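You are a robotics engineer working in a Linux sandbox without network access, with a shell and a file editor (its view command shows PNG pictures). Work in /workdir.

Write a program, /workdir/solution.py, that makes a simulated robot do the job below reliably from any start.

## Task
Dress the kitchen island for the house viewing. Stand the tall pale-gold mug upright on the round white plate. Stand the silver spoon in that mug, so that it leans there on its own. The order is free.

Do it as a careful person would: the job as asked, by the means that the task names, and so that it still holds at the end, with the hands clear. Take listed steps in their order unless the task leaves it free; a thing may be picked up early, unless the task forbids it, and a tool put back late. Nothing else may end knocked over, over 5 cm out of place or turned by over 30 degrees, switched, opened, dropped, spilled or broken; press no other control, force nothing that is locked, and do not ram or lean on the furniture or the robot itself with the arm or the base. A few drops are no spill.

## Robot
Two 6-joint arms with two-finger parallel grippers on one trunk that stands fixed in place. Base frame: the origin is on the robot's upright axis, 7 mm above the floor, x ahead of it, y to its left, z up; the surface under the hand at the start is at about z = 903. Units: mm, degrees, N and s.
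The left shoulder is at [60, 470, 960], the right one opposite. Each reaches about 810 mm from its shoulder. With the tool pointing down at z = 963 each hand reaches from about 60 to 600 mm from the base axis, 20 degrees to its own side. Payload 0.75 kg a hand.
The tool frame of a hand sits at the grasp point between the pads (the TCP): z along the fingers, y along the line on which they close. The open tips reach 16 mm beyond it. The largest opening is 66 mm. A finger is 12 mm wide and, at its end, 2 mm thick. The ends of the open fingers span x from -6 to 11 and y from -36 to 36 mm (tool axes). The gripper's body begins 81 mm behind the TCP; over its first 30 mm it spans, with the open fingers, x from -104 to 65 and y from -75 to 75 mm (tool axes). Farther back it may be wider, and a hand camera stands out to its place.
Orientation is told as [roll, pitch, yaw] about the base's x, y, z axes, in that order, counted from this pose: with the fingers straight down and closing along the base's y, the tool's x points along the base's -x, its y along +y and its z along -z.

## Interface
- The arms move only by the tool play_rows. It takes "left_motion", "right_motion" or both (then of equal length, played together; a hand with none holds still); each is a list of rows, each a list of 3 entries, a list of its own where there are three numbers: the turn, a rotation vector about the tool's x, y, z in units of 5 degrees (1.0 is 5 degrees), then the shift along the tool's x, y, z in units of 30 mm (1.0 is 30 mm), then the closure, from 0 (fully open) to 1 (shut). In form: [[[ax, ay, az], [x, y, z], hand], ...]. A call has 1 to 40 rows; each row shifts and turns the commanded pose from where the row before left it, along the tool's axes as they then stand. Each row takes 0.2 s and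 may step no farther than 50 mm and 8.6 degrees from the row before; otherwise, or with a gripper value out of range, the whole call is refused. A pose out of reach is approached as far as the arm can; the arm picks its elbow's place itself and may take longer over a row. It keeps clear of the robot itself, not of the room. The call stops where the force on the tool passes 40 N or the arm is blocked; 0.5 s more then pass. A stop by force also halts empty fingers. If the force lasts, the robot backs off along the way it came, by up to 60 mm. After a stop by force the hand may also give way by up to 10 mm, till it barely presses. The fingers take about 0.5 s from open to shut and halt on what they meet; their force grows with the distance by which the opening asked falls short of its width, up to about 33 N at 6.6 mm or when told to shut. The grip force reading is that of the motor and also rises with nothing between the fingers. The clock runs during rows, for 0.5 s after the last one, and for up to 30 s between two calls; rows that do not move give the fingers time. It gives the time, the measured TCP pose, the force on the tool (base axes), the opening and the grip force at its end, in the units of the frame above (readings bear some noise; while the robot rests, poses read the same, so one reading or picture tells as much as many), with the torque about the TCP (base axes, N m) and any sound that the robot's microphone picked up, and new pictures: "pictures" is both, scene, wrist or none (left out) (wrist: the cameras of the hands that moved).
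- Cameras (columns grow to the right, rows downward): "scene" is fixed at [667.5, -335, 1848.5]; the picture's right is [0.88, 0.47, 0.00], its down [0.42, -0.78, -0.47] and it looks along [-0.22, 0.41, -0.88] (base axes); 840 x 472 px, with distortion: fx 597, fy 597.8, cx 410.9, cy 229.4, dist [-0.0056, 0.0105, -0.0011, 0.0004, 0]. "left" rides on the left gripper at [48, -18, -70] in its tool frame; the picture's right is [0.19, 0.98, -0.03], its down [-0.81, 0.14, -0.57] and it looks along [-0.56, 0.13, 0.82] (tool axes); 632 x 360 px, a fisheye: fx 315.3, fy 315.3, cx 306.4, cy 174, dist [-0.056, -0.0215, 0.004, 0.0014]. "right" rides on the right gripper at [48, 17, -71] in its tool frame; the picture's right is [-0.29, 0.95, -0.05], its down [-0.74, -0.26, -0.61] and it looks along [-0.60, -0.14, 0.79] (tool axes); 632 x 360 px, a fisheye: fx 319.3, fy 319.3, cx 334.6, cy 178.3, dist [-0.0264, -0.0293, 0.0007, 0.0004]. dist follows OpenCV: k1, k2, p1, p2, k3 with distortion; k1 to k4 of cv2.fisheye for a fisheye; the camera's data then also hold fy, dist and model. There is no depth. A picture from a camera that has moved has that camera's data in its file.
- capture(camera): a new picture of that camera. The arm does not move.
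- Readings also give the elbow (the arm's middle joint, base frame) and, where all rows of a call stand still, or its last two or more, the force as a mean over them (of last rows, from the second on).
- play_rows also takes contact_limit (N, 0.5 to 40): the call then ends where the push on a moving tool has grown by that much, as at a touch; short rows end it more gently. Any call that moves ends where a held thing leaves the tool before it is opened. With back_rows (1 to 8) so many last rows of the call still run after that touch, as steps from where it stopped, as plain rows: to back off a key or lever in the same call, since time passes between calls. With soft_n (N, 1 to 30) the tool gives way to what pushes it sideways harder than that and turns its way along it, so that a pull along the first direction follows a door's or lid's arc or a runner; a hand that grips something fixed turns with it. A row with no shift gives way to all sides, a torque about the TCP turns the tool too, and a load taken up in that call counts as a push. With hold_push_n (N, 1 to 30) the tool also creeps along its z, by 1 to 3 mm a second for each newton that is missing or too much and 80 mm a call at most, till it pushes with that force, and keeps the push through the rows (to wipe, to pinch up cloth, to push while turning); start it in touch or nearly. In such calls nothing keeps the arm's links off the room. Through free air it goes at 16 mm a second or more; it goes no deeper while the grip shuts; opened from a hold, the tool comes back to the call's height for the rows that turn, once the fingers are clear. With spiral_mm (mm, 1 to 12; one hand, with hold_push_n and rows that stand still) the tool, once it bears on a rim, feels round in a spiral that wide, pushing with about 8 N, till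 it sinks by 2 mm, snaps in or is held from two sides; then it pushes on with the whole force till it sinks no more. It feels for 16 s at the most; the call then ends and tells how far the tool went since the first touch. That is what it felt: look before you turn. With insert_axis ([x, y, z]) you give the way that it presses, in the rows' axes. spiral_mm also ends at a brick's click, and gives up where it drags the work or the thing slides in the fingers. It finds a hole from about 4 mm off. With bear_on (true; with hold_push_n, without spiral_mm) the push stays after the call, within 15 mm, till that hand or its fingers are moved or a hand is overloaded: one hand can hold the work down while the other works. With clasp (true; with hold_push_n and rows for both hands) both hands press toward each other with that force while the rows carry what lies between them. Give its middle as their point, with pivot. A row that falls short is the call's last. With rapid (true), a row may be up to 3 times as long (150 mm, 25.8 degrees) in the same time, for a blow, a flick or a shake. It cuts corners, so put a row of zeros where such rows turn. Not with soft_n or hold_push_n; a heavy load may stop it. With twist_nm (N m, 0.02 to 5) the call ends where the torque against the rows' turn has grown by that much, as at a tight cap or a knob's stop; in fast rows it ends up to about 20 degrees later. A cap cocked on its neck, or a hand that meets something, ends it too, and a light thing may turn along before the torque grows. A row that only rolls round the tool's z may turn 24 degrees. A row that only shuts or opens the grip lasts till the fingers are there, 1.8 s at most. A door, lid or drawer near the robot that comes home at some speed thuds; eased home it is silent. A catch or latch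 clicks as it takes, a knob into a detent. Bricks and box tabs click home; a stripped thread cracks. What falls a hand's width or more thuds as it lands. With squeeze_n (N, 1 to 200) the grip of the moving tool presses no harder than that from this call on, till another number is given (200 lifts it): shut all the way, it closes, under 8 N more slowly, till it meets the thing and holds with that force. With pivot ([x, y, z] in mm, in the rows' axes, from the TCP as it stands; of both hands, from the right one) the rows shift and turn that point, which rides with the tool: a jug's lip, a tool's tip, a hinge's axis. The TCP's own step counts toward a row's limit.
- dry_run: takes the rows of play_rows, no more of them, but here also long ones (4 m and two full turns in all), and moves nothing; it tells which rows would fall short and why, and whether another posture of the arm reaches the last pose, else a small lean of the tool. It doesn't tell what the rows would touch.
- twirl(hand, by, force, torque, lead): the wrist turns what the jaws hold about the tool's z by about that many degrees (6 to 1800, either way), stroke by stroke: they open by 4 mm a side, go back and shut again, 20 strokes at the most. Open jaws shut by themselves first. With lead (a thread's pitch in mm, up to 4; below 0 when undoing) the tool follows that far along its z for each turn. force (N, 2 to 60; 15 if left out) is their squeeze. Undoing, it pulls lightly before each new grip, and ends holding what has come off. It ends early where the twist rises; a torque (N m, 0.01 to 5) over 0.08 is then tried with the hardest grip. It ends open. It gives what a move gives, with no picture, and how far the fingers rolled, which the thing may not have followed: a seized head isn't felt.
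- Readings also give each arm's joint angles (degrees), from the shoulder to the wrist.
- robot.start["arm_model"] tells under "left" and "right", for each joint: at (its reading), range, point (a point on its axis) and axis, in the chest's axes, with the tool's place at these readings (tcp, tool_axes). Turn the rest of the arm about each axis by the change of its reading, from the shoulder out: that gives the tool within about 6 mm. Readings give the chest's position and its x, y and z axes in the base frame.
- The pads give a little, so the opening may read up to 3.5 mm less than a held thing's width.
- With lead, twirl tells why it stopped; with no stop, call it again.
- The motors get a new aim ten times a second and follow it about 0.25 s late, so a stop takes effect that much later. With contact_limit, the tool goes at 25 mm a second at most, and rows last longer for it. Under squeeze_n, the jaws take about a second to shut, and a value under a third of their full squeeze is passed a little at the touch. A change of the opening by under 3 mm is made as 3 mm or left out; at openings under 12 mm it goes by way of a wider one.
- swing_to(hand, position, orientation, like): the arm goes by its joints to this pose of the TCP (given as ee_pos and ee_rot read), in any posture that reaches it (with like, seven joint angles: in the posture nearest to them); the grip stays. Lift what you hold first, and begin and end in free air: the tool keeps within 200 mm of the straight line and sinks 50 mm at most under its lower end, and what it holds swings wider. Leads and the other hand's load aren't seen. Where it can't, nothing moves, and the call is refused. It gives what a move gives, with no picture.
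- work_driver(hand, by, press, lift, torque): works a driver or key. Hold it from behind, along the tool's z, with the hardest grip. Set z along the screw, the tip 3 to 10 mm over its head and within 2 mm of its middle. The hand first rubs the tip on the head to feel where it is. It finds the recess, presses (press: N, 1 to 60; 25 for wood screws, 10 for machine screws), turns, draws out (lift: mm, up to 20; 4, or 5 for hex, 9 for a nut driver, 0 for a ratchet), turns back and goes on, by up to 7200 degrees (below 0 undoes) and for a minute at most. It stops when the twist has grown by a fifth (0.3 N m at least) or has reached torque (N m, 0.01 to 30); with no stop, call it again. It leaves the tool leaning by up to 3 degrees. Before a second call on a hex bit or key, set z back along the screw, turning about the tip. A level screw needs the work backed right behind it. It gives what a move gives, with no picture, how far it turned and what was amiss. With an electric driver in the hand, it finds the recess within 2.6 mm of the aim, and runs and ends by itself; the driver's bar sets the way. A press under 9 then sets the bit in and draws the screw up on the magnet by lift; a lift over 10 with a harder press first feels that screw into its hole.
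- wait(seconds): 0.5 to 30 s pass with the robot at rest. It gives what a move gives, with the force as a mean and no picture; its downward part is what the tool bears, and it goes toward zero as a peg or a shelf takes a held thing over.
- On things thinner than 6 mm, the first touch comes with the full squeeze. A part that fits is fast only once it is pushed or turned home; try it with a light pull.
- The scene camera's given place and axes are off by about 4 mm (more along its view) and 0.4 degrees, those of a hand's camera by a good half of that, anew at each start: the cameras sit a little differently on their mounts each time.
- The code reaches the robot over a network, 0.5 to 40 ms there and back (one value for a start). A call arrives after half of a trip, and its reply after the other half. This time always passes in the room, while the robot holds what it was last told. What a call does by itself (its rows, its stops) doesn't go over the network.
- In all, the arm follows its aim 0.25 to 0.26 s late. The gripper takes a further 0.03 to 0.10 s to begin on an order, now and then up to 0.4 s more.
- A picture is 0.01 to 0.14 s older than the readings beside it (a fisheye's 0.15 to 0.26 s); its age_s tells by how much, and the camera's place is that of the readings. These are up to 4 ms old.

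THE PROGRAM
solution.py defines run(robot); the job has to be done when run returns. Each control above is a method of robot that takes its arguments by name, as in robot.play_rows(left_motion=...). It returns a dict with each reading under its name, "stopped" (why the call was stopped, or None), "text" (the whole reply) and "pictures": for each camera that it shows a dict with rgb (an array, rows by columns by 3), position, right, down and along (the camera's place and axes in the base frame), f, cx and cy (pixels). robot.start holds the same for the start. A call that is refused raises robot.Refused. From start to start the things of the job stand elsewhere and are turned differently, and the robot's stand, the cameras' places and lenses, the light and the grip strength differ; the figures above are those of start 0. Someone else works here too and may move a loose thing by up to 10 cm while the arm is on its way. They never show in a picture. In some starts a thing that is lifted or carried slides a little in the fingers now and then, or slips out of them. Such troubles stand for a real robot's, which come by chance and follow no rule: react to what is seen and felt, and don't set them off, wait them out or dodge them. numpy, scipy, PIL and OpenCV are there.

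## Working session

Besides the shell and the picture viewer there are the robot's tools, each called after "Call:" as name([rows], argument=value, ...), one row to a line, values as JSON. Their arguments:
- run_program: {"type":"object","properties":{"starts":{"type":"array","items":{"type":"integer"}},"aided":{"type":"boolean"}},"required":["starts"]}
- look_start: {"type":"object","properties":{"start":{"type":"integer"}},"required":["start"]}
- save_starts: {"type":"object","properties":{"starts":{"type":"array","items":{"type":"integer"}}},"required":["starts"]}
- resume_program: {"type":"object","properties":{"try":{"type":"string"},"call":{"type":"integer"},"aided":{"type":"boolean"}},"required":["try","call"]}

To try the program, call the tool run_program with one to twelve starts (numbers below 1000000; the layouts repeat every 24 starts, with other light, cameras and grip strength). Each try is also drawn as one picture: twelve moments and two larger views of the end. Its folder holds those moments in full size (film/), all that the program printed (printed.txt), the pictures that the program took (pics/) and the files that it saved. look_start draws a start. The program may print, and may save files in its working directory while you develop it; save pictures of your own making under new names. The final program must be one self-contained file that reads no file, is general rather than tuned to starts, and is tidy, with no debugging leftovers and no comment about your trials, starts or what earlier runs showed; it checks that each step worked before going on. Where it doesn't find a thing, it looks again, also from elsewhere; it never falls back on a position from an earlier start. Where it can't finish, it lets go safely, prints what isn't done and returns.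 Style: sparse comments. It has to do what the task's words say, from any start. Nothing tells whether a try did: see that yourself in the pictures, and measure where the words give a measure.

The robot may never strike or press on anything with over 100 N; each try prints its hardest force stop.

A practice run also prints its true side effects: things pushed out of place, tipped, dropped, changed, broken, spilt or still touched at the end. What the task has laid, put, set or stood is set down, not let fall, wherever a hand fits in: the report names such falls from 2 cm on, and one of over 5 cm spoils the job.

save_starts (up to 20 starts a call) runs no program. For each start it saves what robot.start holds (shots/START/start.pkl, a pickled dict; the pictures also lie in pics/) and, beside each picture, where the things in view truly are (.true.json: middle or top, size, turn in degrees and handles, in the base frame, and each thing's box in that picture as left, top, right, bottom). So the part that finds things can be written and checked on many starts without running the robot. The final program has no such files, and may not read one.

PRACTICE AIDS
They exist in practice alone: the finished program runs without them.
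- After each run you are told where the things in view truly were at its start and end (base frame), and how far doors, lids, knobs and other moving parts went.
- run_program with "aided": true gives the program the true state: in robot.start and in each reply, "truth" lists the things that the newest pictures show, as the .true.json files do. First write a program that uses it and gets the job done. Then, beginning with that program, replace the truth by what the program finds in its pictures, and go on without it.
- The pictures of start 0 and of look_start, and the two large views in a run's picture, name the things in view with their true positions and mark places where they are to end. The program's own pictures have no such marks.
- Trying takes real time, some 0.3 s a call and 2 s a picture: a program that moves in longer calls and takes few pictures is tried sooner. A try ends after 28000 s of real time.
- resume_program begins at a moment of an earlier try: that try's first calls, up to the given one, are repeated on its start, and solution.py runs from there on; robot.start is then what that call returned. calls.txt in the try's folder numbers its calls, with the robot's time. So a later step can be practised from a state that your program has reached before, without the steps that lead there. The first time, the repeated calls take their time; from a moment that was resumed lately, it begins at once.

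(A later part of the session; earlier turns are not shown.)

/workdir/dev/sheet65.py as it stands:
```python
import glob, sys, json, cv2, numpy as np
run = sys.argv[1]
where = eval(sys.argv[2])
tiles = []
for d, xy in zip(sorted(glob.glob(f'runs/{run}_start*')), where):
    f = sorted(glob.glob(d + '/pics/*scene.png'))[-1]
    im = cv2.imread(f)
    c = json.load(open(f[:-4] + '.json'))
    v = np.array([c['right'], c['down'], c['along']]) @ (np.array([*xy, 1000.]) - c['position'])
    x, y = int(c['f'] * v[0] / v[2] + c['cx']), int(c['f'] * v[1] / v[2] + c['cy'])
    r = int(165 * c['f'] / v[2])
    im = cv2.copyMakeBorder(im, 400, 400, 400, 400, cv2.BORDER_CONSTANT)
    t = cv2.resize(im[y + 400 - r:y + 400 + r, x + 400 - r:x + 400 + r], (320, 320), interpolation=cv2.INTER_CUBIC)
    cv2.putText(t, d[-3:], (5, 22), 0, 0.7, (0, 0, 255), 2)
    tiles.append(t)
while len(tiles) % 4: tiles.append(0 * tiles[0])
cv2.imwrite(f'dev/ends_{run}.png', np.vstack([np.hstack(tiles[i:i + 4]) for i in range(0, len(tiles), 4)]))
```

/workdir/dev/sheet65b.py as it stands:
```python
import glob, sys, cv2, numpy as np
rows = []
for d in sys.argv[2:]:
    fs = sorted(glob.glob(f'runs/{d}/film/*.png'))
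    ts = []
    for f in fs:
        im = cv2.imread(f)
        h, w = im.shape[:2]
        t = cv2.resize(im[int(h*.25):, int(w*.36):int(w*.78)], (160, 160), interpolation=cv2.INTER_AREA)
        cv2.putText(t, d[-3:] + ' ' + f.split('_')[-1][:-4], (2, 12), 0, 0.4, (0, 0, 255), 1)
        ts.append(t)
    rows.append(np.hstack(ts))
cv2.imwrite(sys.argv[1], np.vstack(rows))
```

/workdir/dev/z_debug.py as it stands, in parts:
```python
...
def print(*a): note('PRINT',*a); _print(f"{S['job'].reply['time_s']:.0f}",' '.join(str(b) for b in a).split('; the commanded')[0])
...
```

```bash
cd /workdir && sed -n 1150,1682p solution.py
```

```text
def dipping_route(x, hold, azimuth, tilt, shares=(1, 0.7, 0.4, 0.1)):
    """Poses that take the spoon's point down the mug's axis, from over its rim (1) to its floor (0)."""
    floor, rim = to_world(x, MUG, [MUG_FLOOR * UP, MUG_HEIGHT * UP])
    return [hanging_pose(x, hold, floor + s * (rim + 25 * UP - floor), azimuth, 1 + tilt - (1 - s) * min(tilt, 19))
            for s in shares]


def resting_pose(hand, x, hold, azimuth):
    """The pose that brings the spoon's point nearest to the mug's floor, with the fingers off the rim."""
    floor, rim = to_world(x, MUG, [MUG_FLOOR * UP, MUG_HEIGHT * UP])
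    poses = (hanging_pose(x, hold, floor + 0.8 * min(lean, 0) * heading(azimuth), azimuth, lean)
             for lean in (-12, -8, -4, 1, 6, 11))
    p, R = first_ample((leeway(hand, [raised(pose, 15)]) + 5, pose) for pose in poses)[1]
    fingers = p + np.vstack(finger_hulls(SPOON_OPENING)) @ R.T - rim
    over_rim = abs(np.hypot(fingers[:, 0], fingers[:, 1]) - 42) < 8
    return raised((p, R), 2 - fingers[over_rim, 2].min(initial=2))


def spoon_stances(hand, x, hold, side=1, start=None):
    """Leeway, azimuth and tilt of the ways to lower the spoon into the mug."""
    for tilt in (10, 19, 24, 29):
        for aside in (15, 30, 0, 50, -15, -30, -50):
            azimuth = outward(hand, place_of(x, MUG)) + side * aside
            route = dipping_route(x, hold, azimuth, tilt)
            approach = line(start, route[0], 20)[3:] if start else []
            yield leeway(hand, approach + route) + 3, azimuth, tilt


def spoon_plan(x):
    """Leeway and hand for standing the spoon in the mug as things are."""
    def plan(hand):
        margin, _, pitch = spoon_grasp(hand, x)
        steep = (stance for stance in spoon_stances(hand, x, pinch_pose(0, 180, pitch)) if stance[2] < 20)
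        return min(margin, first_ample(steep)[0]), hand

    return first_ample(plan(hand) for hand in hands_near(place_of(x, SPOON)))


def erecting_routes(hand, x, start, pitch):
    """Leeway, legs, azimuth and tilt of the ways from the lying spoon to one that hangs beside the mug."""
    hold, point = pinch_pose(0, 180, pitch), start[0] + start[1] @ SPOON_PINCH
    spine = (np.linspace(0, SPOON_POINT - GRIP[SPOON] - 11 * UP, 5) - hold[0]) @ hold[1]
    body = np.vstack([spine, 1.15 * np.vstack(HAND_HULLS) + 25 * UP])
    away = unit(np.append(point[:2] - place_of(x, MUG), 0))
    for lift in (26, 100, 190):
        for margin, azimuth, tilt in spoon_stances(hand, x, hold, -np.sign(inverse(hand, *start)[5])):
            aside = azimuth - outward(hand, place_of(x, MUG))
            erect = pinch_pose(point + (lift + 150) * UP, outward(hand, point) + aside, pitch - 94)
            turn = [raised((p, R), point[2] + lift - p[2] - (body @ R[2]).min())
                    for p, R in joint_line(hand, inverse(hand, *raised(start, 26)), inverse(hand, *erect), 0.5)]
            rise = line(turn[-1], shifted(dipping_route(x, hold, azimuth, tilt)[0], 110 * away), 14)
            route = (turn + rise)[::3]
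            gap = min(off_mug(x, np.vstack([p + spine @ R.T for p, R in route]), 0) - 10,
                      off_mug(x, swept(hand, route[::2]), 0) - 15)
            yield min(margin, leeway(hand, route) + 4, gap), (turn, rise), azimuth, tilt


def direct_plan(x, spoon_lies):
    """The first step of a plan without stopovers, with the leeway of the whole."""
    if on_plate(x, 24):
        return spoon_plan(x)
    margin, hand, hold, goal = mug_plan(x)
    if margin < SCANT and on_plate(x):
        return spoon_plan(x)
    if not spoon_lies or margin < -AMPLE:
        return margin, hand, hold, goal
    after = spoon_plan(goal)[0] if off_spoon(x, place_of(x, PLATE)) > 65 else -99
    before, spoon_hand = spoon_plan(x)
    if after >= min(before, AMPLE) or fallen(x):
        return min(margin, after), hand, hold, goal
    return min(margin, before), spoon_hand


def landings(x, grasps, spoon_lies, ground):
    """Leeway, hand, hold and outcome of carrying the mug to a free spot, nearest spots first."""
    places = np.mgrid[ground[0][0]:ground[1][0]:35, ground[0][1]:ground[1][1]:35].reshape(2, -1).T
    for place in sorted(places, key=lambda place: np.linalg.norm(place - place_of(x, MUG))):
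        if off_plate(x, place) < x[PLATE + SIZE] / 100 * PLATE_RADIUS + 52 or spoon_lies and off_spoon(x, place) < 75:
            continue
        for turn, (hand, hold) in product((0, -20, 20, -45, 45, -80, 80), grasps):
            goal = with_mug(x, place, easy_yaw(hand, x, hold, place) + turn)
            yield carry_leeway(hand, x, goal, hold), hand, hold, goal


def stopover_plans(x, spoon_lies, ground):
    """The landings that can be made, each with the leeway of what follows it."""
    grasps = [(hand, *grasp) for hand in HANDS for grasp in mug_grasps(hand, x)]
    needed = max(min(max(grasp[1] for grasp in grasps) - 1, AMPLE), -3)
    grasps = [(hand, hold) for hand, margin, hold in grasps if margin > needed][:3]
    for margin, hand, hold, goal in landings(x, grasps, spoon_lies, ground):
        if fallen(x) and margin > -1:
            yield min(margin, max(mug_grasp(h, goal)[0] for h in HANDS) + 2), hand, hold, goal
        elif not fallen(x) and margin > needed - 1:
            yield direct_plan(goal, spoon_lies)[0] + 2, hand, hold, goal


def drag_grasp(hand, x, thing):
    """Leeway and hold of a hand that pinches the handle of a lying thing from above, as steeply as it can."""
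    point, axes = grip_frame(x, thing)
    bar = axes[:, 2 if thing == MUG else 0]

    def plan(pitch, aside, side):
        along = aim(outward(hand, point) + aside, pitch)[:, 2]
        across = side * unit(np.cross(bar, along))
        R = np.c_[np.cross(across, along), across, along]
        pose = point - R @ SPOON_PINCH, R
        margin = min(leeway(hand, [pose, raised(pose, 45)]), 55 - 100 * abs(across[2]))
        if margin > -AMPLE:
            points = np.vstack(arm_hulls(hand, *pose, SPOON_OPENING))
            gap = min(headway(x, pose), off_mug(x, points, 0, 0) + 8 if thing == MUG else off_mug(x, points, 0) - 10)
            margin = min(margin, max(gap, gap / 8))
        return margin, compose(inverted((point, axes)), pose)

    choices = product((90, 75, 62, 52, 45, 38), (0, -20, 20, -40, 40, -65, 65), (1, -1))
    return first_ample(plan(*choice) for choice in choices)


def footprint(x, thing):
    spine = np.linspace(SPOON_END, SPOON_POINT, 11)
    hull = {MUG: np.vstack([MUG_HULL, RING * 37 + 76 * UP]), PLATE: RING * PLATE_RADIUS, SPOON: spine}[thing]
    return to_world(x, thing, hull)


def drag_plans(x, thing, others, ground):
    """Leeway, hand, hold and end pose of dragging a lying thing to where it can be taken, short ways first."""
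    point, axes = grip_frame(x, thing)
    shape = (footprint(x, thing) - point) @ axes
    obstacles = cKDTree(np.vstack([footprint(x, other)[:, :2] for other in others]))
    grasps = [(*drag_grasp(hand, x, thing), hand) for hand in hands_near(point)]
    needed = np.clip(best(grasps)[0] - 2, -1, 3)
    moves = product(range(-200, 81, 40), range(-200, 201, 40), range(-125, 126, 25))
    for dx, dy, turn in sorted(moves, key=np.linalg.norm)[1:]:
        frame = point + [dx, dy, 0], rot_z(turn) @ axes
        stages = [(p + shape @ R.T)[:, :2] for p, R in (between((point, axes), frame, s / 4) for s in range(5))]
        gaps = [obstacles.query(stage)[0].min() for stage in stages]
        if min(gaps) < min(gaps[0] - 3, 20) or gaps[-1] < 25 or stages[-1][:, 0].mean() < ground[0][0]:
            continue
        goal = Belief(x, np.eye(len(x))).put(thing, frame, 1, 1, 1).x
        for margin, hold, hand in grasps:
            if margin > needed:
                end = compose(frame, hold)
                way = leeway(hand, line(compose((point, axes), hold), end, 40)) + max(AMPLE + 2 - margin, 0)
                yield min(way, way > 0 and TAKING[thing](hand, goal)[0] - 6), hand, hold, end


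TAKING = {MUG: mug_grasp, SPOON: spoon_grasp}


# --------------------------------------------------------------------- job

class Job:
    def __init__(self, robot):
        self.robot, self.reply, self.belief = robot, robot.start, Belief()
        self.arms = {hand: Arm(self, hand) for hand in HANDS}
        self.spoon_lies, self.spoon_in, self.ground, self.error_limit = True, False, None, 34

    @property
    def x(self):
        return self.belief.x

    def other(self, arm):
        return self.arms[HANDS[arm.hand == "left"]]

    def take_arm(self, hand):
        self.other(self.arms[hand]).park()
        return self.arms[hand]

    # Looking

    def picture(self, camera):
        return self.robot.capture(camera=camera)["pictures"][camera]

    def view(self, camera):
        picture = dict(self.picture(camera))
        if camera in self.arms:
            picture["position"] = picture["position"] + self.arms[camera].reading[1] @ self.arms[camera].mount
        return View(camera, picture, {hand: (*arm.reading, arm.width) for hand, arm in self.arms.items()}, self.x)

    def accept(self, belief, thing, scores=SURE):
        if belief.score > scores[thing]:
            self.belief = belief
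        return belief.score > scores[thing]

    def confirm(self, view, thing):
        """Whether the thing shows about where it is believed to be."""
        belief = self.belief.copy().loosen(thing, [2, 2, 1, 0.3]).matched(view, thing)
        error = np.linalg.norm(belief.x[ERROR[view.name]][:3]) if view.name in ERROR else 0
        if error > self.error_limit and belief.score > SURE[thing]:
            # Likelier a moved thing than a hand so far off, unless it keeps coming up.
            self.error_limit += 5
            return False
        return self.accept(belief, thing)

    def find(self, view, thing):
        return self.confirm(view, thing) or self.accept(self.belief.discovered(view, thing), thing, FOUND)

    def guess(self, view, thing):
        belief = self.belief.discovered(view, thing)
        return best_of([belief, self.belief.with_mug_fallen(view)]) if thing == MUG else belief

    def expect(self, arm, thing):
        if not self.confirm(self.view(arm.hand), thing):
            raise Setback(f"the {NAMES[thing]} is not where it was")

    def watch(self, arm, point, distances, other_poses=()):
        """Bring a hand's camera to bear on a point, clear of the other arm in those poses, if it can."""
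        other = self.other(arm)
        taken = cKDTree(swept(other.hand, [other.pose, *other_poses]))
        hiding = cKDTree(hand_body(other.pose)[:, :2])

        def lookouts():
            yield -99, None
            for aside, distance, pitch in product((0, -20, 20, -35, 35), distances, (80, 70, 60, 50)):
                R = aim(outward(arm.hand, point) + aside, pitch)
                pose = point - distance * R @ unit([-0.45, 0.18 * SIDE[arm.hand], 1]), R
                if (leeway(arm.hand, [pose]) > 3 and room(self.x, arm.hand, [pose]) > 70
                        and taken.query(swept(arm.hand, [pose]))[0].min() > 90):
                    yield hiding.query(np.linspace(pose[0], point, 40)[:, :2])[0].min() - 15, pose

        _, lookout = first_ample(lookouts())
        if lookout:
            arm.travel(lookout)
        return bool(lookout)

    def search(self, thing, hint):
        """Look for a thing with the hands' cameras: at a hinted place, then all over the island."""
        spots = [(hands_near(hint)[0], np.append(hint, self.x[TABLE]))]
        spots += [(hand, (shoulder(hand) + 560 * heading(-SIDE[hand] * inward)) * [1, 1, 0] + self.x[TABLE] * UP)
                  for hand in hands_near(hint) for inward in (45, 15, -15)]
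        for hand, spot in spots:
            if (self.watch(self.take_arm(hand), spot, (220, 280, 340, 420))
                    and self.accept(self.guess(self.view(hand), thing), thing, FOUND)):
                return True
        return False

    def look_into_mug(self, hand, votes):
        """Measure the mug from close by, adding to the votes on its handle; gives a belief with the spoon in it."""
        if not self.watch(self.take_arm(hand), to_world(self.x, MUG, [10, 0, 95]), (200, 240, 300, 380, 480)):
            return self.belief.copy()
        view = self.view(hand)
        if not self.accept(self.belief.matched(view, MUG, False).with_handle(view, votes), MUG):
            raise Setback("the mug is not where it was")
        votes += self.belief.handle_votes(view)
        self.confirm(view, PLATE)
        return self.belief.with_spoon_in_mug(view)

    def survey(self):
        """Find all three things afresh."""
        for arm in self.arms.values():
            arm.park()
        view = self.view("scene")
        for thing in (PLATE, MUG):
            if not self.confirm(view, thing):
                guess = self.guess(view, thing)
                if not (self.accept(guess, thing, FOUND) or self.search(thing, place_of(guess.x, thing))):
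                    raise Impasse(f"the {NAMES[thing]} is not to be seen")
        if fallen(self.x):
            self.spoon_in, self.spoon_lies = False, self.accept(self.belief.discovered(view, SPOON), SPOON, FOUND)
            return
        near, far = hands_near(place_of(self.x, MUG))
        votes = self.belief.handle_votes(view)
        leaning = self.look_into_mug(near, votes)
        lying = self.belief.discovered(view, SPOON)
        unseen = not self.spoon_lies and leaning.score < SURE[SPOON] and lying.score < FOUND[SPOON]
        if unseen or self.belief.spread(MUG + YAW) > 15:
            hints = max(leaning.score - 0.25, 0) + 0.3 * max(self.belief.with_spoon_in_mug(view).score - 0.35, 0)
            leaning = self.look_into_mug(far, votes)
            leaning.score = max(leaning.score, 0.25) + hints
            lying = self.belief.discovered(view, SPOON)
        odds = leaning.score - lying.score + (-0.15 if self.spoon_lies else 0.15)
        self.spoon_in = odds > 0 and self.accept(leaning, SPOON)
        self.spoon_lies = not self.spoon_in and (
            self.accept(lying, SPOON, FOUND) or self.search(SPOON, place_of(lying.x, SPOON)))

    def views_of(self, arm, target):
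        """Pictures of a hand's surroundings, in which its target has been found again."""
        other = self.other(arm)
        views = [self.view(camera) for camera in ["scene"] + [other.hand] * (not other.parked)]
        if not (any([self.confirm(view, target) for view in views]) or any(self.find(view, target) for view in views)
                or all(view.hides(self.x, target) for view in views)):
            raise Setback(f"the {NAMES[target]} is not to be seen")
        return views

    def sight_hand(self, arm, views):
        """Measure a hand's error by where its fingers show."""
        guess = self.belief.put(FINGERS, arm.reading, 12, 2, 2).reset(OPENING, [arm.width], [0.1])
        total, belief = guess.sighted([view.masking(self.x, [self.other(arm).hand]) for view in views], FINGERS)
        (p, R), (p_read, R_read) = grip_frame(belief.x, FINGERS), arm.reading
        if total:
            error = np.r_[p - p_read, rotvec(R @ R_read.T)]
            self.belief = belief.reset(ERROR[arm.hand].start, error, Belief.HAND_SPREAD / 2)

    def sight(self, arm, views, thing, holds, doubts):
        """The likeliest of the holds, corrected by the pictures; the first is the expected one."""
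        guesses = [self.belief.put(thing, compose(arm.pose, inverted(hold)), *doubts) for hold in holds]
        results = [guess.loosen(thing + LIFT, [8]).sighted(views, thing) for guess in guesses]
        _, self.belief = best((total + 0.15 * (i == 0), belief) for i, (total, belief) in enumerate(results))
        return compose(inverted(grip_frame(self.x, thing)), arm.pose)

    def sight_mug(self, arm, grasp, hold):
        self.belief = self.belief.put(MUG, compose(arm.pose, inverted(hold)), 8, 4, 5)
        if self.other(arm).parked:
            self.watch(self.other(arm), to_world(self.x, MUG, 60 * UP), (280, 340, 420, 520, 640))
        # A handle that slips comes to rest on the sloping finger, which tips the mug away from the hand.
        slips = (0, 15, -15, 30, 45) if on_rim(grasp) else (0, -12, -24, -36)
        return self.sight(arm, self.views_of(arm, PLATE), MUG, [slipped(grasp, slip) for slip in slips], (8, 4, 5))

    def sight_spoon(self, arm, hold):
        views = self.views_of(arm, MUG)
        self.sight_hand(arm, views)
        views = [view.masking(self.x, HANDS).without_rims(self.x) for view in views]
        slips = [compose((0, rot([twist, 0, 0]) @ rot_y(-droop)), hold)
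                 for droop in (0, 14, -14, 28, 42) for twist in ((90, -90) if arm.width < 4 else (0,))]
        return self.sight(arm, views, SPOON, slips, (3.5, 0.1, 4))

    # The mug

    def take_mug(self, arm, hold):
        self.expect(arm, MUG)
        for back, aside in ((85, 15), (45, 0)):
            arm.move(mug_pose(self.x, hold, back, aside), within=6)
            self.expect(arm, MUG)
        arm.grip(MUG_OPENING)
        arm.move(mug_pose(self.x, hold, 22), 6)
        self.confirm(self.view(arm.hand), MUG)
        arm.move(mug_pose(self.x, hold), 5, within=2.5)
        arm.grip(0)
        if not (1.5 if fallen(self.x) else 4) < arm.width < 14:
            raise Setback("the fingers have missed the mug")

    def new_goal(self, arm, hold, for_plate):
        """A place that the mug can reach as it now sits in the fingers."""
        self.other(arm).park()
        margin, goal = placing(arm.hand, self.x, hold) if for_plate else (-99, None)
        if margin < (SCANT if on_rim(hold) else -1):
            margin, *_, goal = first_ample(landings(self.x, [(arm.hand, hold)], self.spoon_lies, self.ground))
        if margin < -1:
            raise Setback("the mug cannot be stood up as it sits in the fingers")
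        return goal

    def carry_mug(self, arm, grasp, goal):
        """Bring the mug over its new place; gives the hold as it is by then."""
        hold = planned = grasp
        arm.move(raised(hover_pose(self.x, hold), 6), 6, within=9)
        for _ in range(5):
            with suppress(Strain):
                for pose in arm.arc(hover_pose(goal, hold)):
                    arm.move(aloft(self.x, hold, pose), 12, within=6)
            hold = self.sight_mug(arm, grasp, hold)
            shift = place_of(self.x, PLATE) - place_of(goal, PLATE)
            margin, expected = (mug_leeway(arm.hand, goal, h, False) for h in (hold, planned))
            if np.linalg.norm(shift) > 15 or margin < min(expected - SCANT, 2):
                goal, planned = self.new_goal(arm, hold, on_plate(goal)), hold
            else:
                goal = with_mug(self.x, place_of(goal, MUG) + shift, goal[MUG + YAW])
            # Drawing back strains a stretched arm, so a place a little too far out will do.
            miss = place_of(self.x, MUG) - place_of(goal, MUG) - 4 * heading(outward(arm.hand, arm.pose[0]))[:2]
            tilt = np.degrees(np.linalg.norm((arm.pose[1] - hover_pose(goal, hold)[1]) @ hold[1][2]))
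            if np.linalg.norm(miss) < 11 and tilt < 7:
                break
        if np.linalg.norm(miss) > 22 or tilt > 15:
            raise Setback("the mug does not get to its place")
        return hold

    def set_mug_down(self, arm, hold):
        """Gives how far above the expected height the hand has come to rest."""
        for _ in range(4):
            held = self.belief.put(MUG, compose(arm.pose, inverted(hold)), 1, 1, 1).x
            place, yaw, out = place_of(held, MUG), held[MUG + YAW], heading(outward(arm.hand, arm.pose[0]))
            drawn_back = (wrist(*arm.pose) - wrist(*standing_pose(with_mug(held, place, yaw), hold))) @ out
            goal = with_mug(held, place + np.clip(drawn_back + 1, 0, 8) * out[:2], yaw)
            self.belief = self.belief.put(MUG, grip_frame(goal, MUG), 0.1, 5, 0.1).loosen(MUG, [7, 7])
            with suppress(Strain):
                return arm.touch_down(standing_pose(goal, hold), 14, 6.5)
        raise Setback("the mug cannot be set down")

    def move_mug(self, arm, hold, goal):
        back = 140 if leeway(arm.hand, [mug_pose(self.x, hold, 140, 25)]) > 0 else 100
        arm.travel(mug_pose(self.x, hold, back, 25))
        height = 0
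        try:
            self.take_mug(arm, hold)
            height = self.set_mug_down(arm, self.carry_mug(arm, hold, goal))
        except Setback:
            arm.put_back()
            raise
        finally:
            way = arm.pose[1] @ hold[1].T @ way_out(hold, 110)
            arm.let_go(MUG_OPENING, way - min(way[2], 0) * UP, dip=3 + max(height, 0))

    # The spoon

    def take_spoon(self, arm):
        """Gives the pose and the pitch with which the spoon was taken."""
        _, skew, pitch = spoon_grasp(arm.hand, self.x)
        hold = pinch_pose(0, 180 + skew, pitch)
        arm.travel(raised(compose(spoon_frame(self.x), hold), 95))
        self.expect(arm, SPOON)
        arm.opening = SPOON_OPENING + 12
        arm.move(raised(compose(spoon_frame(self.x), hold), 42), within=6)
        self.expect(arm, SPOON)
        arm.opening = SPOON_OPENING + abs(skew) / 3
        arm.touch_down(compose(spoon_frame(self.x), hold), 26, 10)
        arm.grip(0)
        start = arm.pose
        if 0.5 < arm.width < 17:
            arm.follow(line(start, raised(start, 16), 4))
        if not 0.5 < arm.width < 17:
            raise Setback("the fingers have missed the spoon")
        return start, pitch

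    def dip_spoon(self, arm, grasp, azimuth, tilt):
        """Bring the hanging spoon over the mug and lower it to the floor."""
        for _ in range(6):
            before = place_of(self.x, MUG)
            hold = self.sight_spoon(arm, grasp)
            moved = np.linalg.norm(place_of(self.x, MUG) - before) > 15
            if moved or leeway(arm.hand, dipping_route(self.x, hold, azimuth, tilt)) < 0:
                side = 1 if wrap(azimuth - outward(arm.hand, before)) > 0 else -1
                margin, azimuth, tilt = first_ample(spoon_stances(arm.hand, self.x, hold, side, arm.pose))
                if margin < -5:
                    raise Setback("the spoon cannot be brought over the mug")
            top = dipping_route(self.x, hold, azimuth, tilt)[0]
            if apart(arm.pose, top) < 10:
                break
            if top[0][2] > arm.pose[0][2] + 8:
                arm.move(raised(arm.pose, top[0][2] - arm.pose[0][2]), within=6)
            arm.move(top, 9, within=4)
        for pose in dipping_route(self.x, hold, azimuth, tilt, (1, 0.75, 0.5, 0.25)):
            arm.move(pose, 8, within=4)
        self.sight_hand(arm, self.views_of(arm, MUG))
        if np.hypot(*to_local(self.x, MUG, compose(arm.pose, inverted(hold))[0])[:2]) > MUG_RIM + 5:
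            raise Setback("the spoon has gone down beside the mug")
        arm.follow(line(arm.pose, resting_pose(arm.hand, self.x, hold, azimuth), 4))

    def stand_spoon(self, arm):
        self.watch(arm, to_world(self.x, SPOON, [-65, 0, 0]), (130, 170, 220, 280))
        self.belief.loosen(SPOON, [5, 5, 2, 1, 0, 1.5, 9])
        if not self.find(self.view(arm.hand), SPOON) or spoon_grasp(arm.hand, self.x)[0] < -3:
            raise Setback("the spoon is not where it was")
        hold = pinch_pose(0, 180, SPOON_PITCH)
        stances = [pose for aside in (-30, 30) for pose in
                   dipping_route(self.x, hold, outward(arm.hand, place_of(self.x, MUG)) + aside, 10, (1, 0))]
        self.watch(self.other(arm), to_world(self.x, MUG, MUG_HEIGHT * UP), (220, 270, 330, 400, 500, 620),
                   [raised(compose(spoon_frame(self.x), hold), 95), *stances])
        try:
            start, pitch = self.take_spoon(arm)
            _, (turn, rise), azimuth, tilt = first_ample(erecting_routes(arm.hand, self.x, start, pitch))
            arm.follow(line(arm.pose, turn[0], 6) + turn)
            self.belief.forget(arm.hand)
            arm.follow(rise)
            self.dip_spoon(arm, pinch_pose(0, 180, pitch), azimuth, tilt)
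            self.spoon_lies = False
        except Setback:
            arm.put_back()
            raise
        finally:
            arm.let_go(SPOON_OPENING - 5, 50 * UP - 55 * arm.pose[1][:, 2])

    # The whole

    def drag(self, thing, arm, hold, end):
        """Slide a lying thing over the island by its handle."""
        def grasp(height):
            return raised(compose(grip_frame(self.x, thing), hold), height)

        arm.travel(shifted(grasp(50), -60 * grasp(0)[1][:, 2]))
        try:
            self.expect(arm, thing)
            arm.opening = SPOON_OPENING
            arm.move(grasp(42), within=6)
            self.expect(arm, thing)
            arm.touch_down(grasp(0), 26, 10)
            arm.grip(0)
            if arm.width < 0.5:
                raise Setback(f"the fingers have missed the {NAMES[thing]}")
            height = arm.pose[0][2] + 6
            arm.move(raised(arm.pose, 6), 4, within=5)
            arm.move(raised(end, height - end[0][2]), 7, within=8)
        finally:
            arm.let_go(SPOON_OPENING, 60 * UP - 50 * arm.pose[1][:, 2])

    def next_step(self):
        things = (MUG, PLATE, SPOON)[:2 + self.spoon_lies]
        if self.ground is None:
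            places = np.array([place_of(self.x, thing) for thing in things])
            self.ground = places.min(0) - [70, 185], places.max(0) + [0, 185]
        lying = MUG if fallen(self.x) else SPOON
        cleared = self.x if lying == MUG or on_plate(self.x) else with_mug(self.x, [UNSEEN, 0], 0)
        margin = max(TAKING[lying](hand, cleared)[0] for hand in HANDS) if lying in things else AMPLE
        if margin < (5 if lying == MUG else 2):
            stay = (margin if margin > 2 else -4,)
            plan = first_ample(chain([stay], drag_plans(self.x, lying, set(things) - {lying}, self.ground)))
            if plan is not stay:
                return self.drag(lying, self.take_arm(plan[1]), *plan[2:])
        plan = direct_plan(self.x, self.spoon_lies)
        if lying == MUG or plan[0] < np.clip(max(mug_grasp(hand, self.x)[0] for hand in HANDS) - 1, 0, SCANT):
            plan = first_ample(chain([(plan[0] + 3, *plan[1:])], stopover_plans(self.x, self.spoon_lies, self.ground)))
        margin, hand, *mug_move = plan
        if margin < -1:
            raise Impasse("the things cannot be brought together")
        if mug_move:
            self.move_mug(self.take_arm(hand), *mug_move)
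        else:
            self.stand_spoon(self.take_arm(hand))

    def undone(self):
        return (["the mug does not stand on the plate"] * (not on_plate(self.x))
                + ["the spoon is not seen in the mug"] * (not self.spoon_in))

    def run(self):
        patience, undone = 26, ["the mug and the spoon have not been placed"]
        while patience >= 0:
            patience -= 1
            try:
                self.survey()
                undone = self.undone()
                if patience < 0 or on_plate(self.x) and not self.spoon_lies:
                    break
                self.next_step()
            except Setback as trouble:
                print("Setback:", trouble)
                patience -= 5 * isinstance(trouble, Impasse)
                self.x[LIFTING_BEND] += 4 * isinstance(trouble, Strain)
        for arm in self.arms.values():
            with suppress(Setback):
                arm.park()
        print("Not done: " + "; ".join(undone) if undone else "Done.")


def run(robot):
    Job(robot).run()
```

```bash
cd /workdir && python dev/sheet65.py 066 "[(679,-88),(662,-141),(534,78),(578,-5),(704,94),(678,77),(709,-213),(543,-58),(706,101),(697,-96),(651,78),(660,70)]" && sed -i 's/im\[int(h\*.25):, int(w\*.36):int(w\*.78)\]/im[int(h*.1):, int(w*.25):int(w*.78)]/' dev/sheet65b.py && python dev/sheet65b.py dev/mid_066.png 066_start166 066_start168 066_start169 066_start172 066_start173 066_start175; ls runs/066_start172/pics | grep png | tail -6
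```

```text
247_left.png
249_left.png
251_left.png
254_right.png
256_right.png
259_right.png
```

View /workdir/dev/ends_066.png

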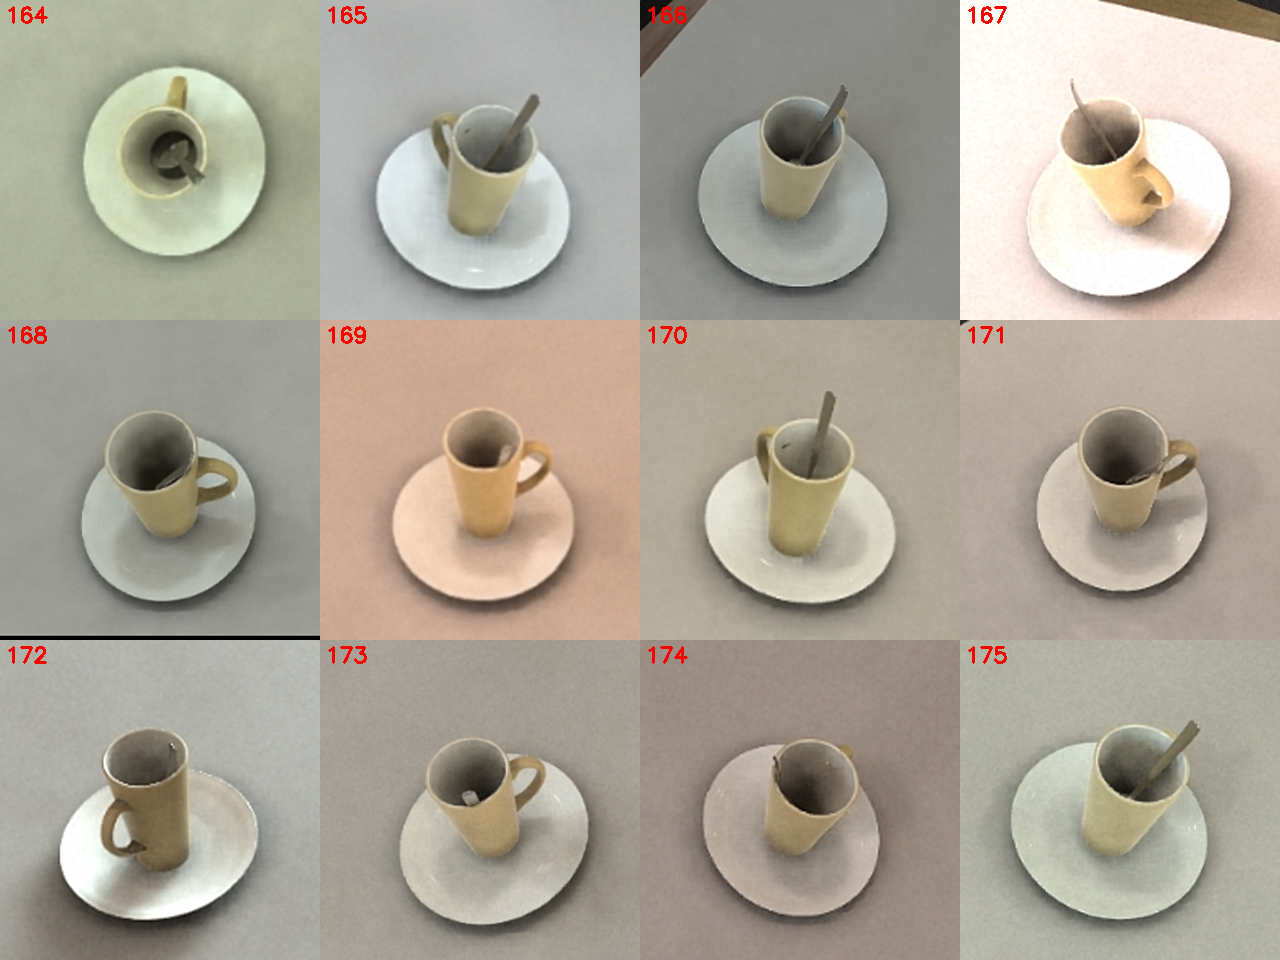

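View /workdir/dev/mid_066.png

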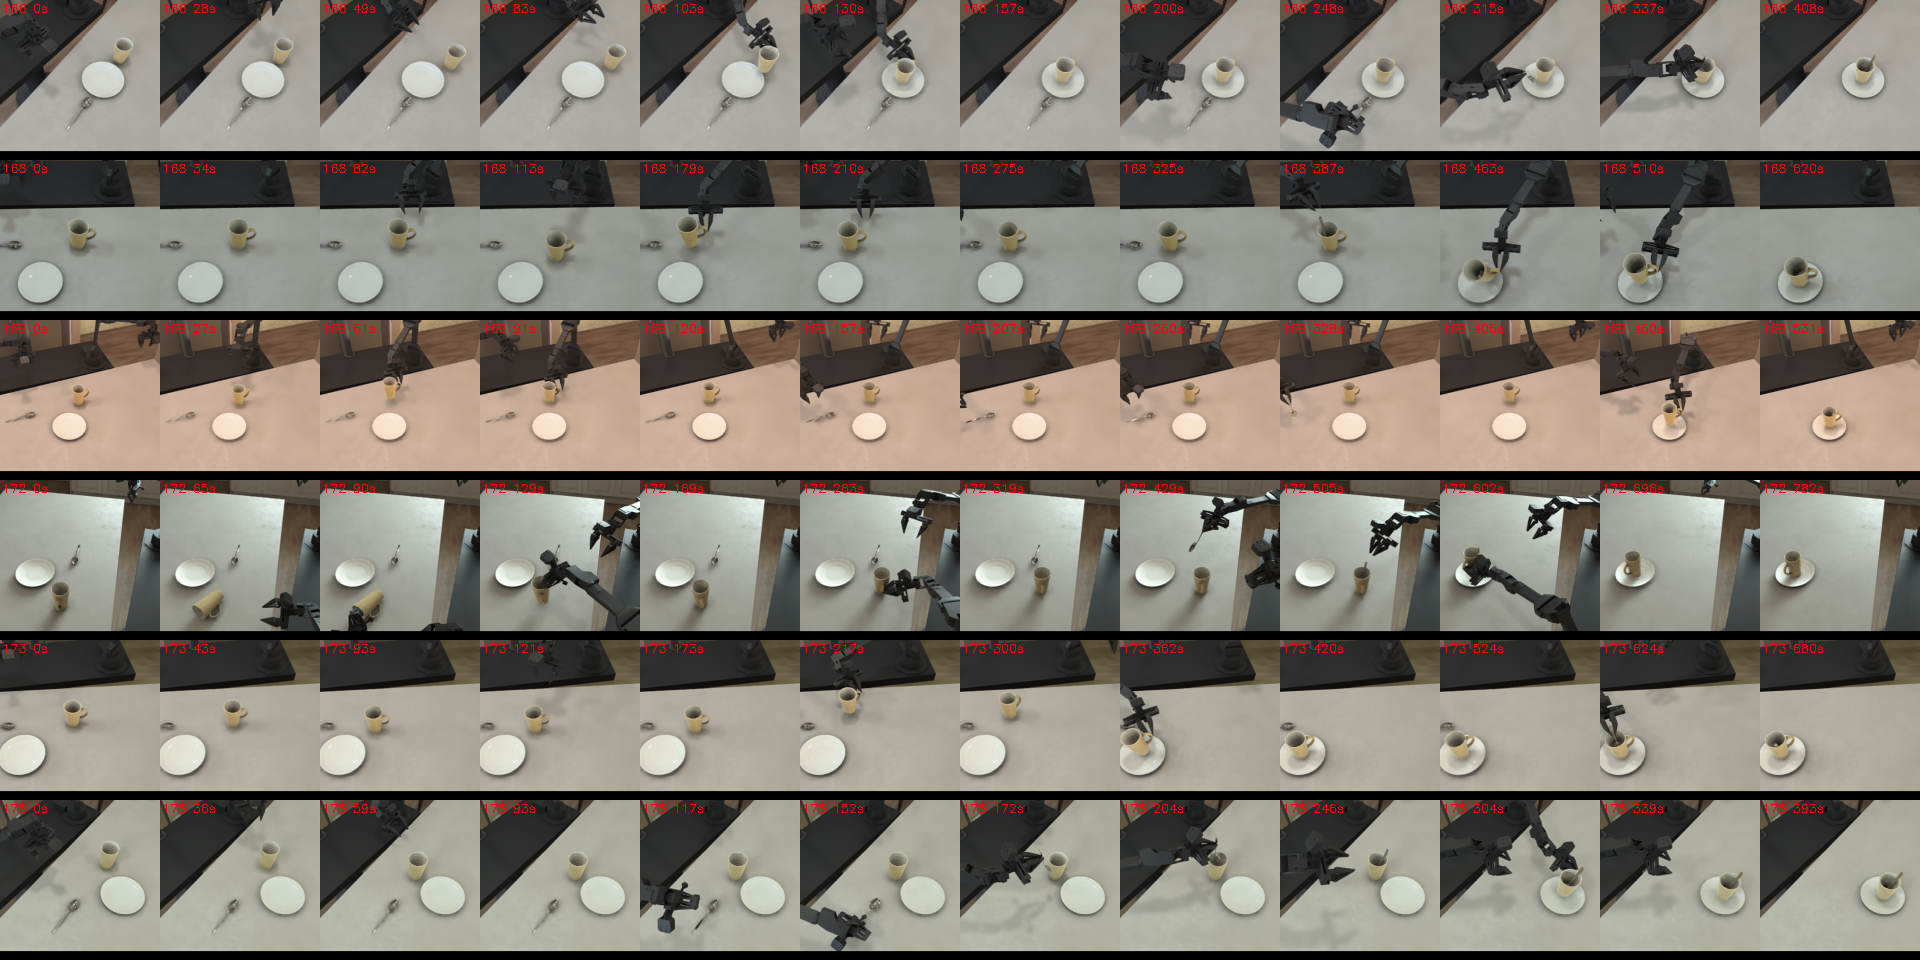

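```bash
cd /workdir && ls runs/066_start172/pics | grep png | head -14 | tr '\n' ' '; echo; ls runs/066_start172/pics | grep png | tail -11 | tr '\n' ' '; python - <<'EOF'
import glob, cv2, numpy as np
fs = sorted(glob.glob('runs/066_start172/pics/*.png'))
last = max(i for i, f in enumerate(fs) if 'scene' in f)
first = [i for i, f in enumerate(fs) if 'scene' in f]
print(first[:4])
start = [i for i in first if not fs[i].split('/')[-1].startswith('000')]
pick = fs[start[0]:start[1] + 1][-6:]
pick += [None] * (6 - len(pick)) + fs[last:last + 3]
ts = []
for f in pick:
    t = np.zeros((360, 632, 3), np.uint8) if f is None else cv2.resize(cv2.imread(f), (632, 360))
    if f: cv2.putText(t, f.split('/')[-1], (5, 22), 0, 0.7, (0, 0, 255), 2)
    ts.append(t)
cv2.imwrite('dev/look172.png', np.vstack([np.hstack(ts[i:i + 3]) for i in range(0, 9, 3)]))
EOF
```

```text
000_left.png 000_right.png 000_scene.png 001_left.png 002_right.png 006_scene.png 009_left.png 012_left.png 014_left.png 024_scene.png 027_left.png 029_left.png 031_left.png 036_left.png 
213_right.png 230_scene.png 232_left.png 236_right.png 243_left.png 247_left.png 249_left.png 251_left.png 254_right.png 256_right.png 259_right.png [2, 5, 9, 14]
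```

View /workdir/dev/look172.png

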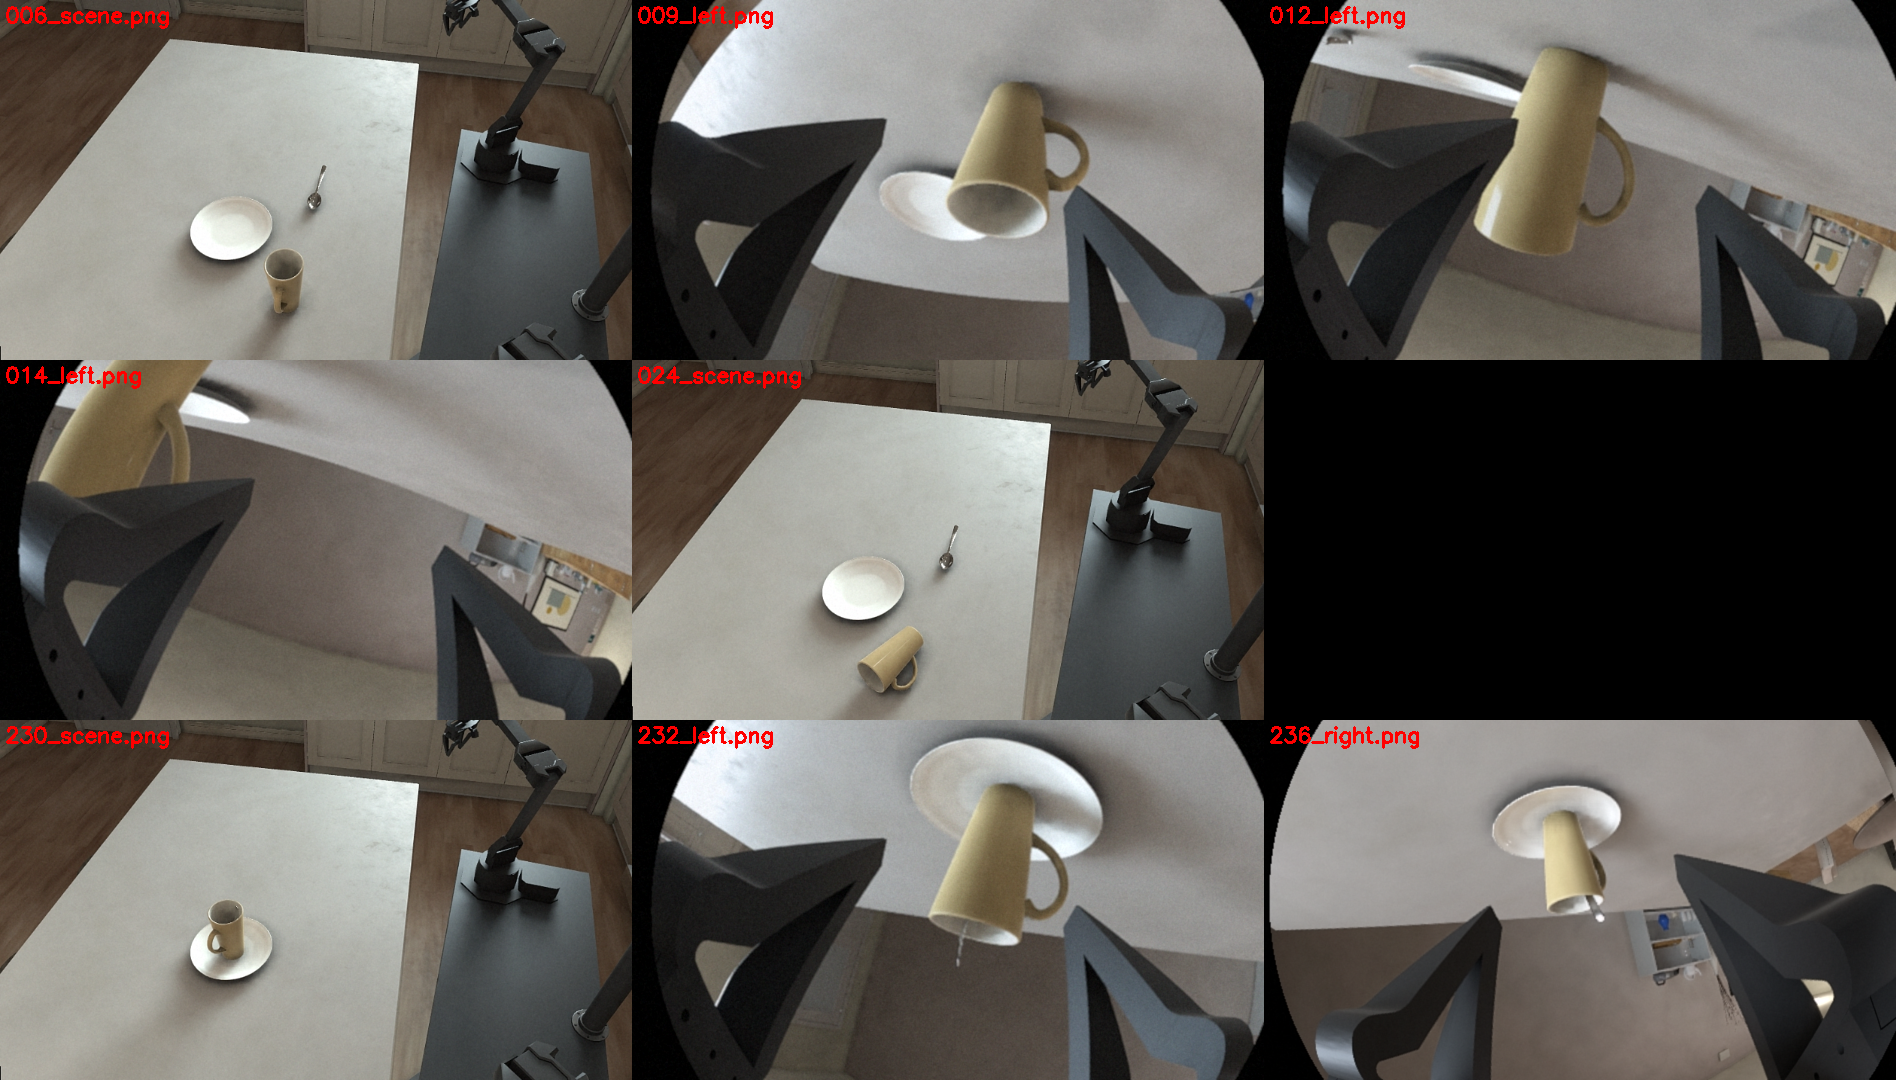

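```bash
cd /workdir && grep -l "left the tool" runs/*/printed.txt | tr '\n' ' '; echo; grep -h "left the tool" runs/0[4-6]*/printed.txt | cut -c1-90 | sort | uniq -c; for s in 065_start155 066_start169 066_start173; do echo $s; ls runs/$s/pics | grep png | tr '\n' ' ' | sed 's/.png//g'; echo; done; awk 'NR>=92 && NR<=125' runs/065_start155/calls.txt | tr '\n' ';'
```

```text
runs/005_start19/printed.txt runs/010_start2/printed.txt runs/015_start13/printed.txt runs/015_start2/printed.txt runs/015_start21/printed.txt runs/016_start17/printed.txt runs/016_start2/printed.txt runs/016_start21/printed.txt runs/017_start20/printed.txt runs/017_start42/printed.txt runs/017_start45/printed.txt runs/022_start13/printed.txt runs/026_start13/printed.txt runs/027_start13/printed.txt runs/045_start107/printed.txt runs/046_start107/printed.txt runs/046_start112/printed.txt runs/051_start2/printed.txt runs/052_start125/printed.txt runs/057_start136/printed.txt runs/057_start139/printed.txt runs/058_start112/printed.txt runs/058_start138/printed.txt runs/058_start21/printed.txt runs/059_start21/printed.txt runs/061_start142/printed.txt runs/065_start155/printed.txt runs/066_start169/printed.txt runs/066_start173/printed.txt 
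      1 193 Setback: stopped in row 7 (right hand): the held thing left the tool
      1 231 Setback: stopped in row 16 (right hand): the held thing left the tool
      1 239 Setback: stopped in row 24 (right hand): the held thing left the tool
      1 265 Setback: stopped in row 10 (right hand): the held thing left the tool
      1 309 Setback: stopped in row 8 (right hand): the held thing left the tool
      1 326 Setback: stopped in row 8 (right hand): the held thing left the tool
      1 346 Setback: stopped in row 18 (right hand): the held thing left the tool
      1 377 Setback: stopped in row 6 (right hand): the held thing left the tool
      1 384 Setback: stopped in row 21 (right hand): the held thing left the tool
      1 400 Setback: stopped in row 6 (right hand): the held thing left the tool
      1 463 Setback: stopped in row 14 (right hand): the held thing left the tool
      1 496 Setback: stopped in row 24 (right hand): the held thing left the tool
      1 608 Setback: stopped in row 4 (right hand): the held thing left the tool
      1 631 Setback: stopped in row 18 (right hand): the held thing left the tool
      1 820 Setback: stopped in row 4 (right hand): the held thing left the tool
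      1 Setback: stopped in row 16 (right hand): the held thing left the tool; the commanded pose 
      1 Setback: stopped in row 27 (left hand): the held thing left the tool; the commanded pose i
      3 Setback: stopped in row 7 (right hand): the held thing left the tool; the commanded pose i
      1 Setback: stopped in row 8 (right hand): the held thing left the tool; the commanded pose i
065_start155
000_left 000_right 000_scene 001_left 002_right 006_scene 010_left 014_left 016_left 019_left 022_left 037_scene 038_right 041_scene 042_right 065_scene 069_right 073_right 075_right 077_right 081_right 092_scene 093_left 115_scene 119_right 123_right 129_right 131_right 151_scene 154_right 158_right 165_right 167_right 181_scene 182_left 185_scene 186_left 191_scene 192_left 204_scene 207_right 
066_start169
000_left 000_right 000_scene 001_left 002_right 008_scene 011_left 014_left 016_left 018_left 022_left 033_scene 034_right 057_scene 060_left 065_right 073_right 075_right 092_scene 094_left 098_right 105_right 109_right 126_scene 127_left 129_scene 130_left 135_scene 136_left 148_scene 150_left 152_left 154_left 156_left 160_left 170_scene 171_right 190_scene 193_left 
066_start173
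000_left 000_right 000_scene 001_left 002_right 007_scene 010_left 016_right 021_left 023_left 034_scene 042_left 050_right 054_left 057_left 059_left 062_left 075_scene 076_right 099_scene 102_left 107_right 111_right 113_right 115_right 118_right 130_scene 131_left 133_scene 134_left 156_scene 158_right 160_right 164_right 170_right 172_right 190_scene 192_right 194_right 197_right 202_right 204_right 215_scene 216_left 218_scene 219_left 224_scene 225_left 234_scene 236_right 
92 228.2 s play_rows;93 228.2 s capture;94 237.1 s play_rows;95 240.8 s play_rows;96 240.8 s capture;97 253.4 s play_rows;98 254.7 s play_rows;99 254.7 s capture;100 263.7 s play_rows;101 272.2 s play_rows;102 273.1 s play_rows;103 281.3 s play_rows;104 281.3 s capture;105 283.9 s play_rows;106 283.9 s capture;107 285.9 s play_rows;108 287.2 s play_rows;109 288.5 s play_rows;110 289.8 s play_rows;111 291.1 s play_rows;112 292.5 s play_rows;113 293.8 s play_rows;114 295.1 s play_rows;115 296.8 s play_rows;116 299.0 s play_rows;117 300.7 s play_rows;118 305.5 s play_rows;119 314.2 s play_rows;120 322.8 s play_rows;121 323.7 s play_rows;122 328.9 s play_rows;123 328.9 s capture;124 337.7 s play_rows;125 341.5 s play_rows;
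```

```bash
cd /workdir && python - <<'EOF'
import cv2, numpy as np
rows = []
for d, names in (('065_start155', ('115_scene', '131_right', '151_scene')), ('066_start169', ('057_scene', '075_right', '092_scene')), ('066_start173', ('156_scene', '172_right', '190_scene'))):
    ts = []
    for n in names:
        t = cv2.resize(cv2.imread(f'runs/{d}/pics/{n}.png'), (632, 360))
        cv2.putText(t, d[-3:] + ' ' + n, (5, 22), 0, 0.7, (0, 0, 255), 2)
        ts.append(t)
    rows.append(np.hstack(ts))
cv2.imwrite('dev/slips.png', np.vstack(rows))
EOF
cmp solution.py old/final_v32.py && cmp solution.py runs/066_start175/solution.py && echo same
```

```text
same
```

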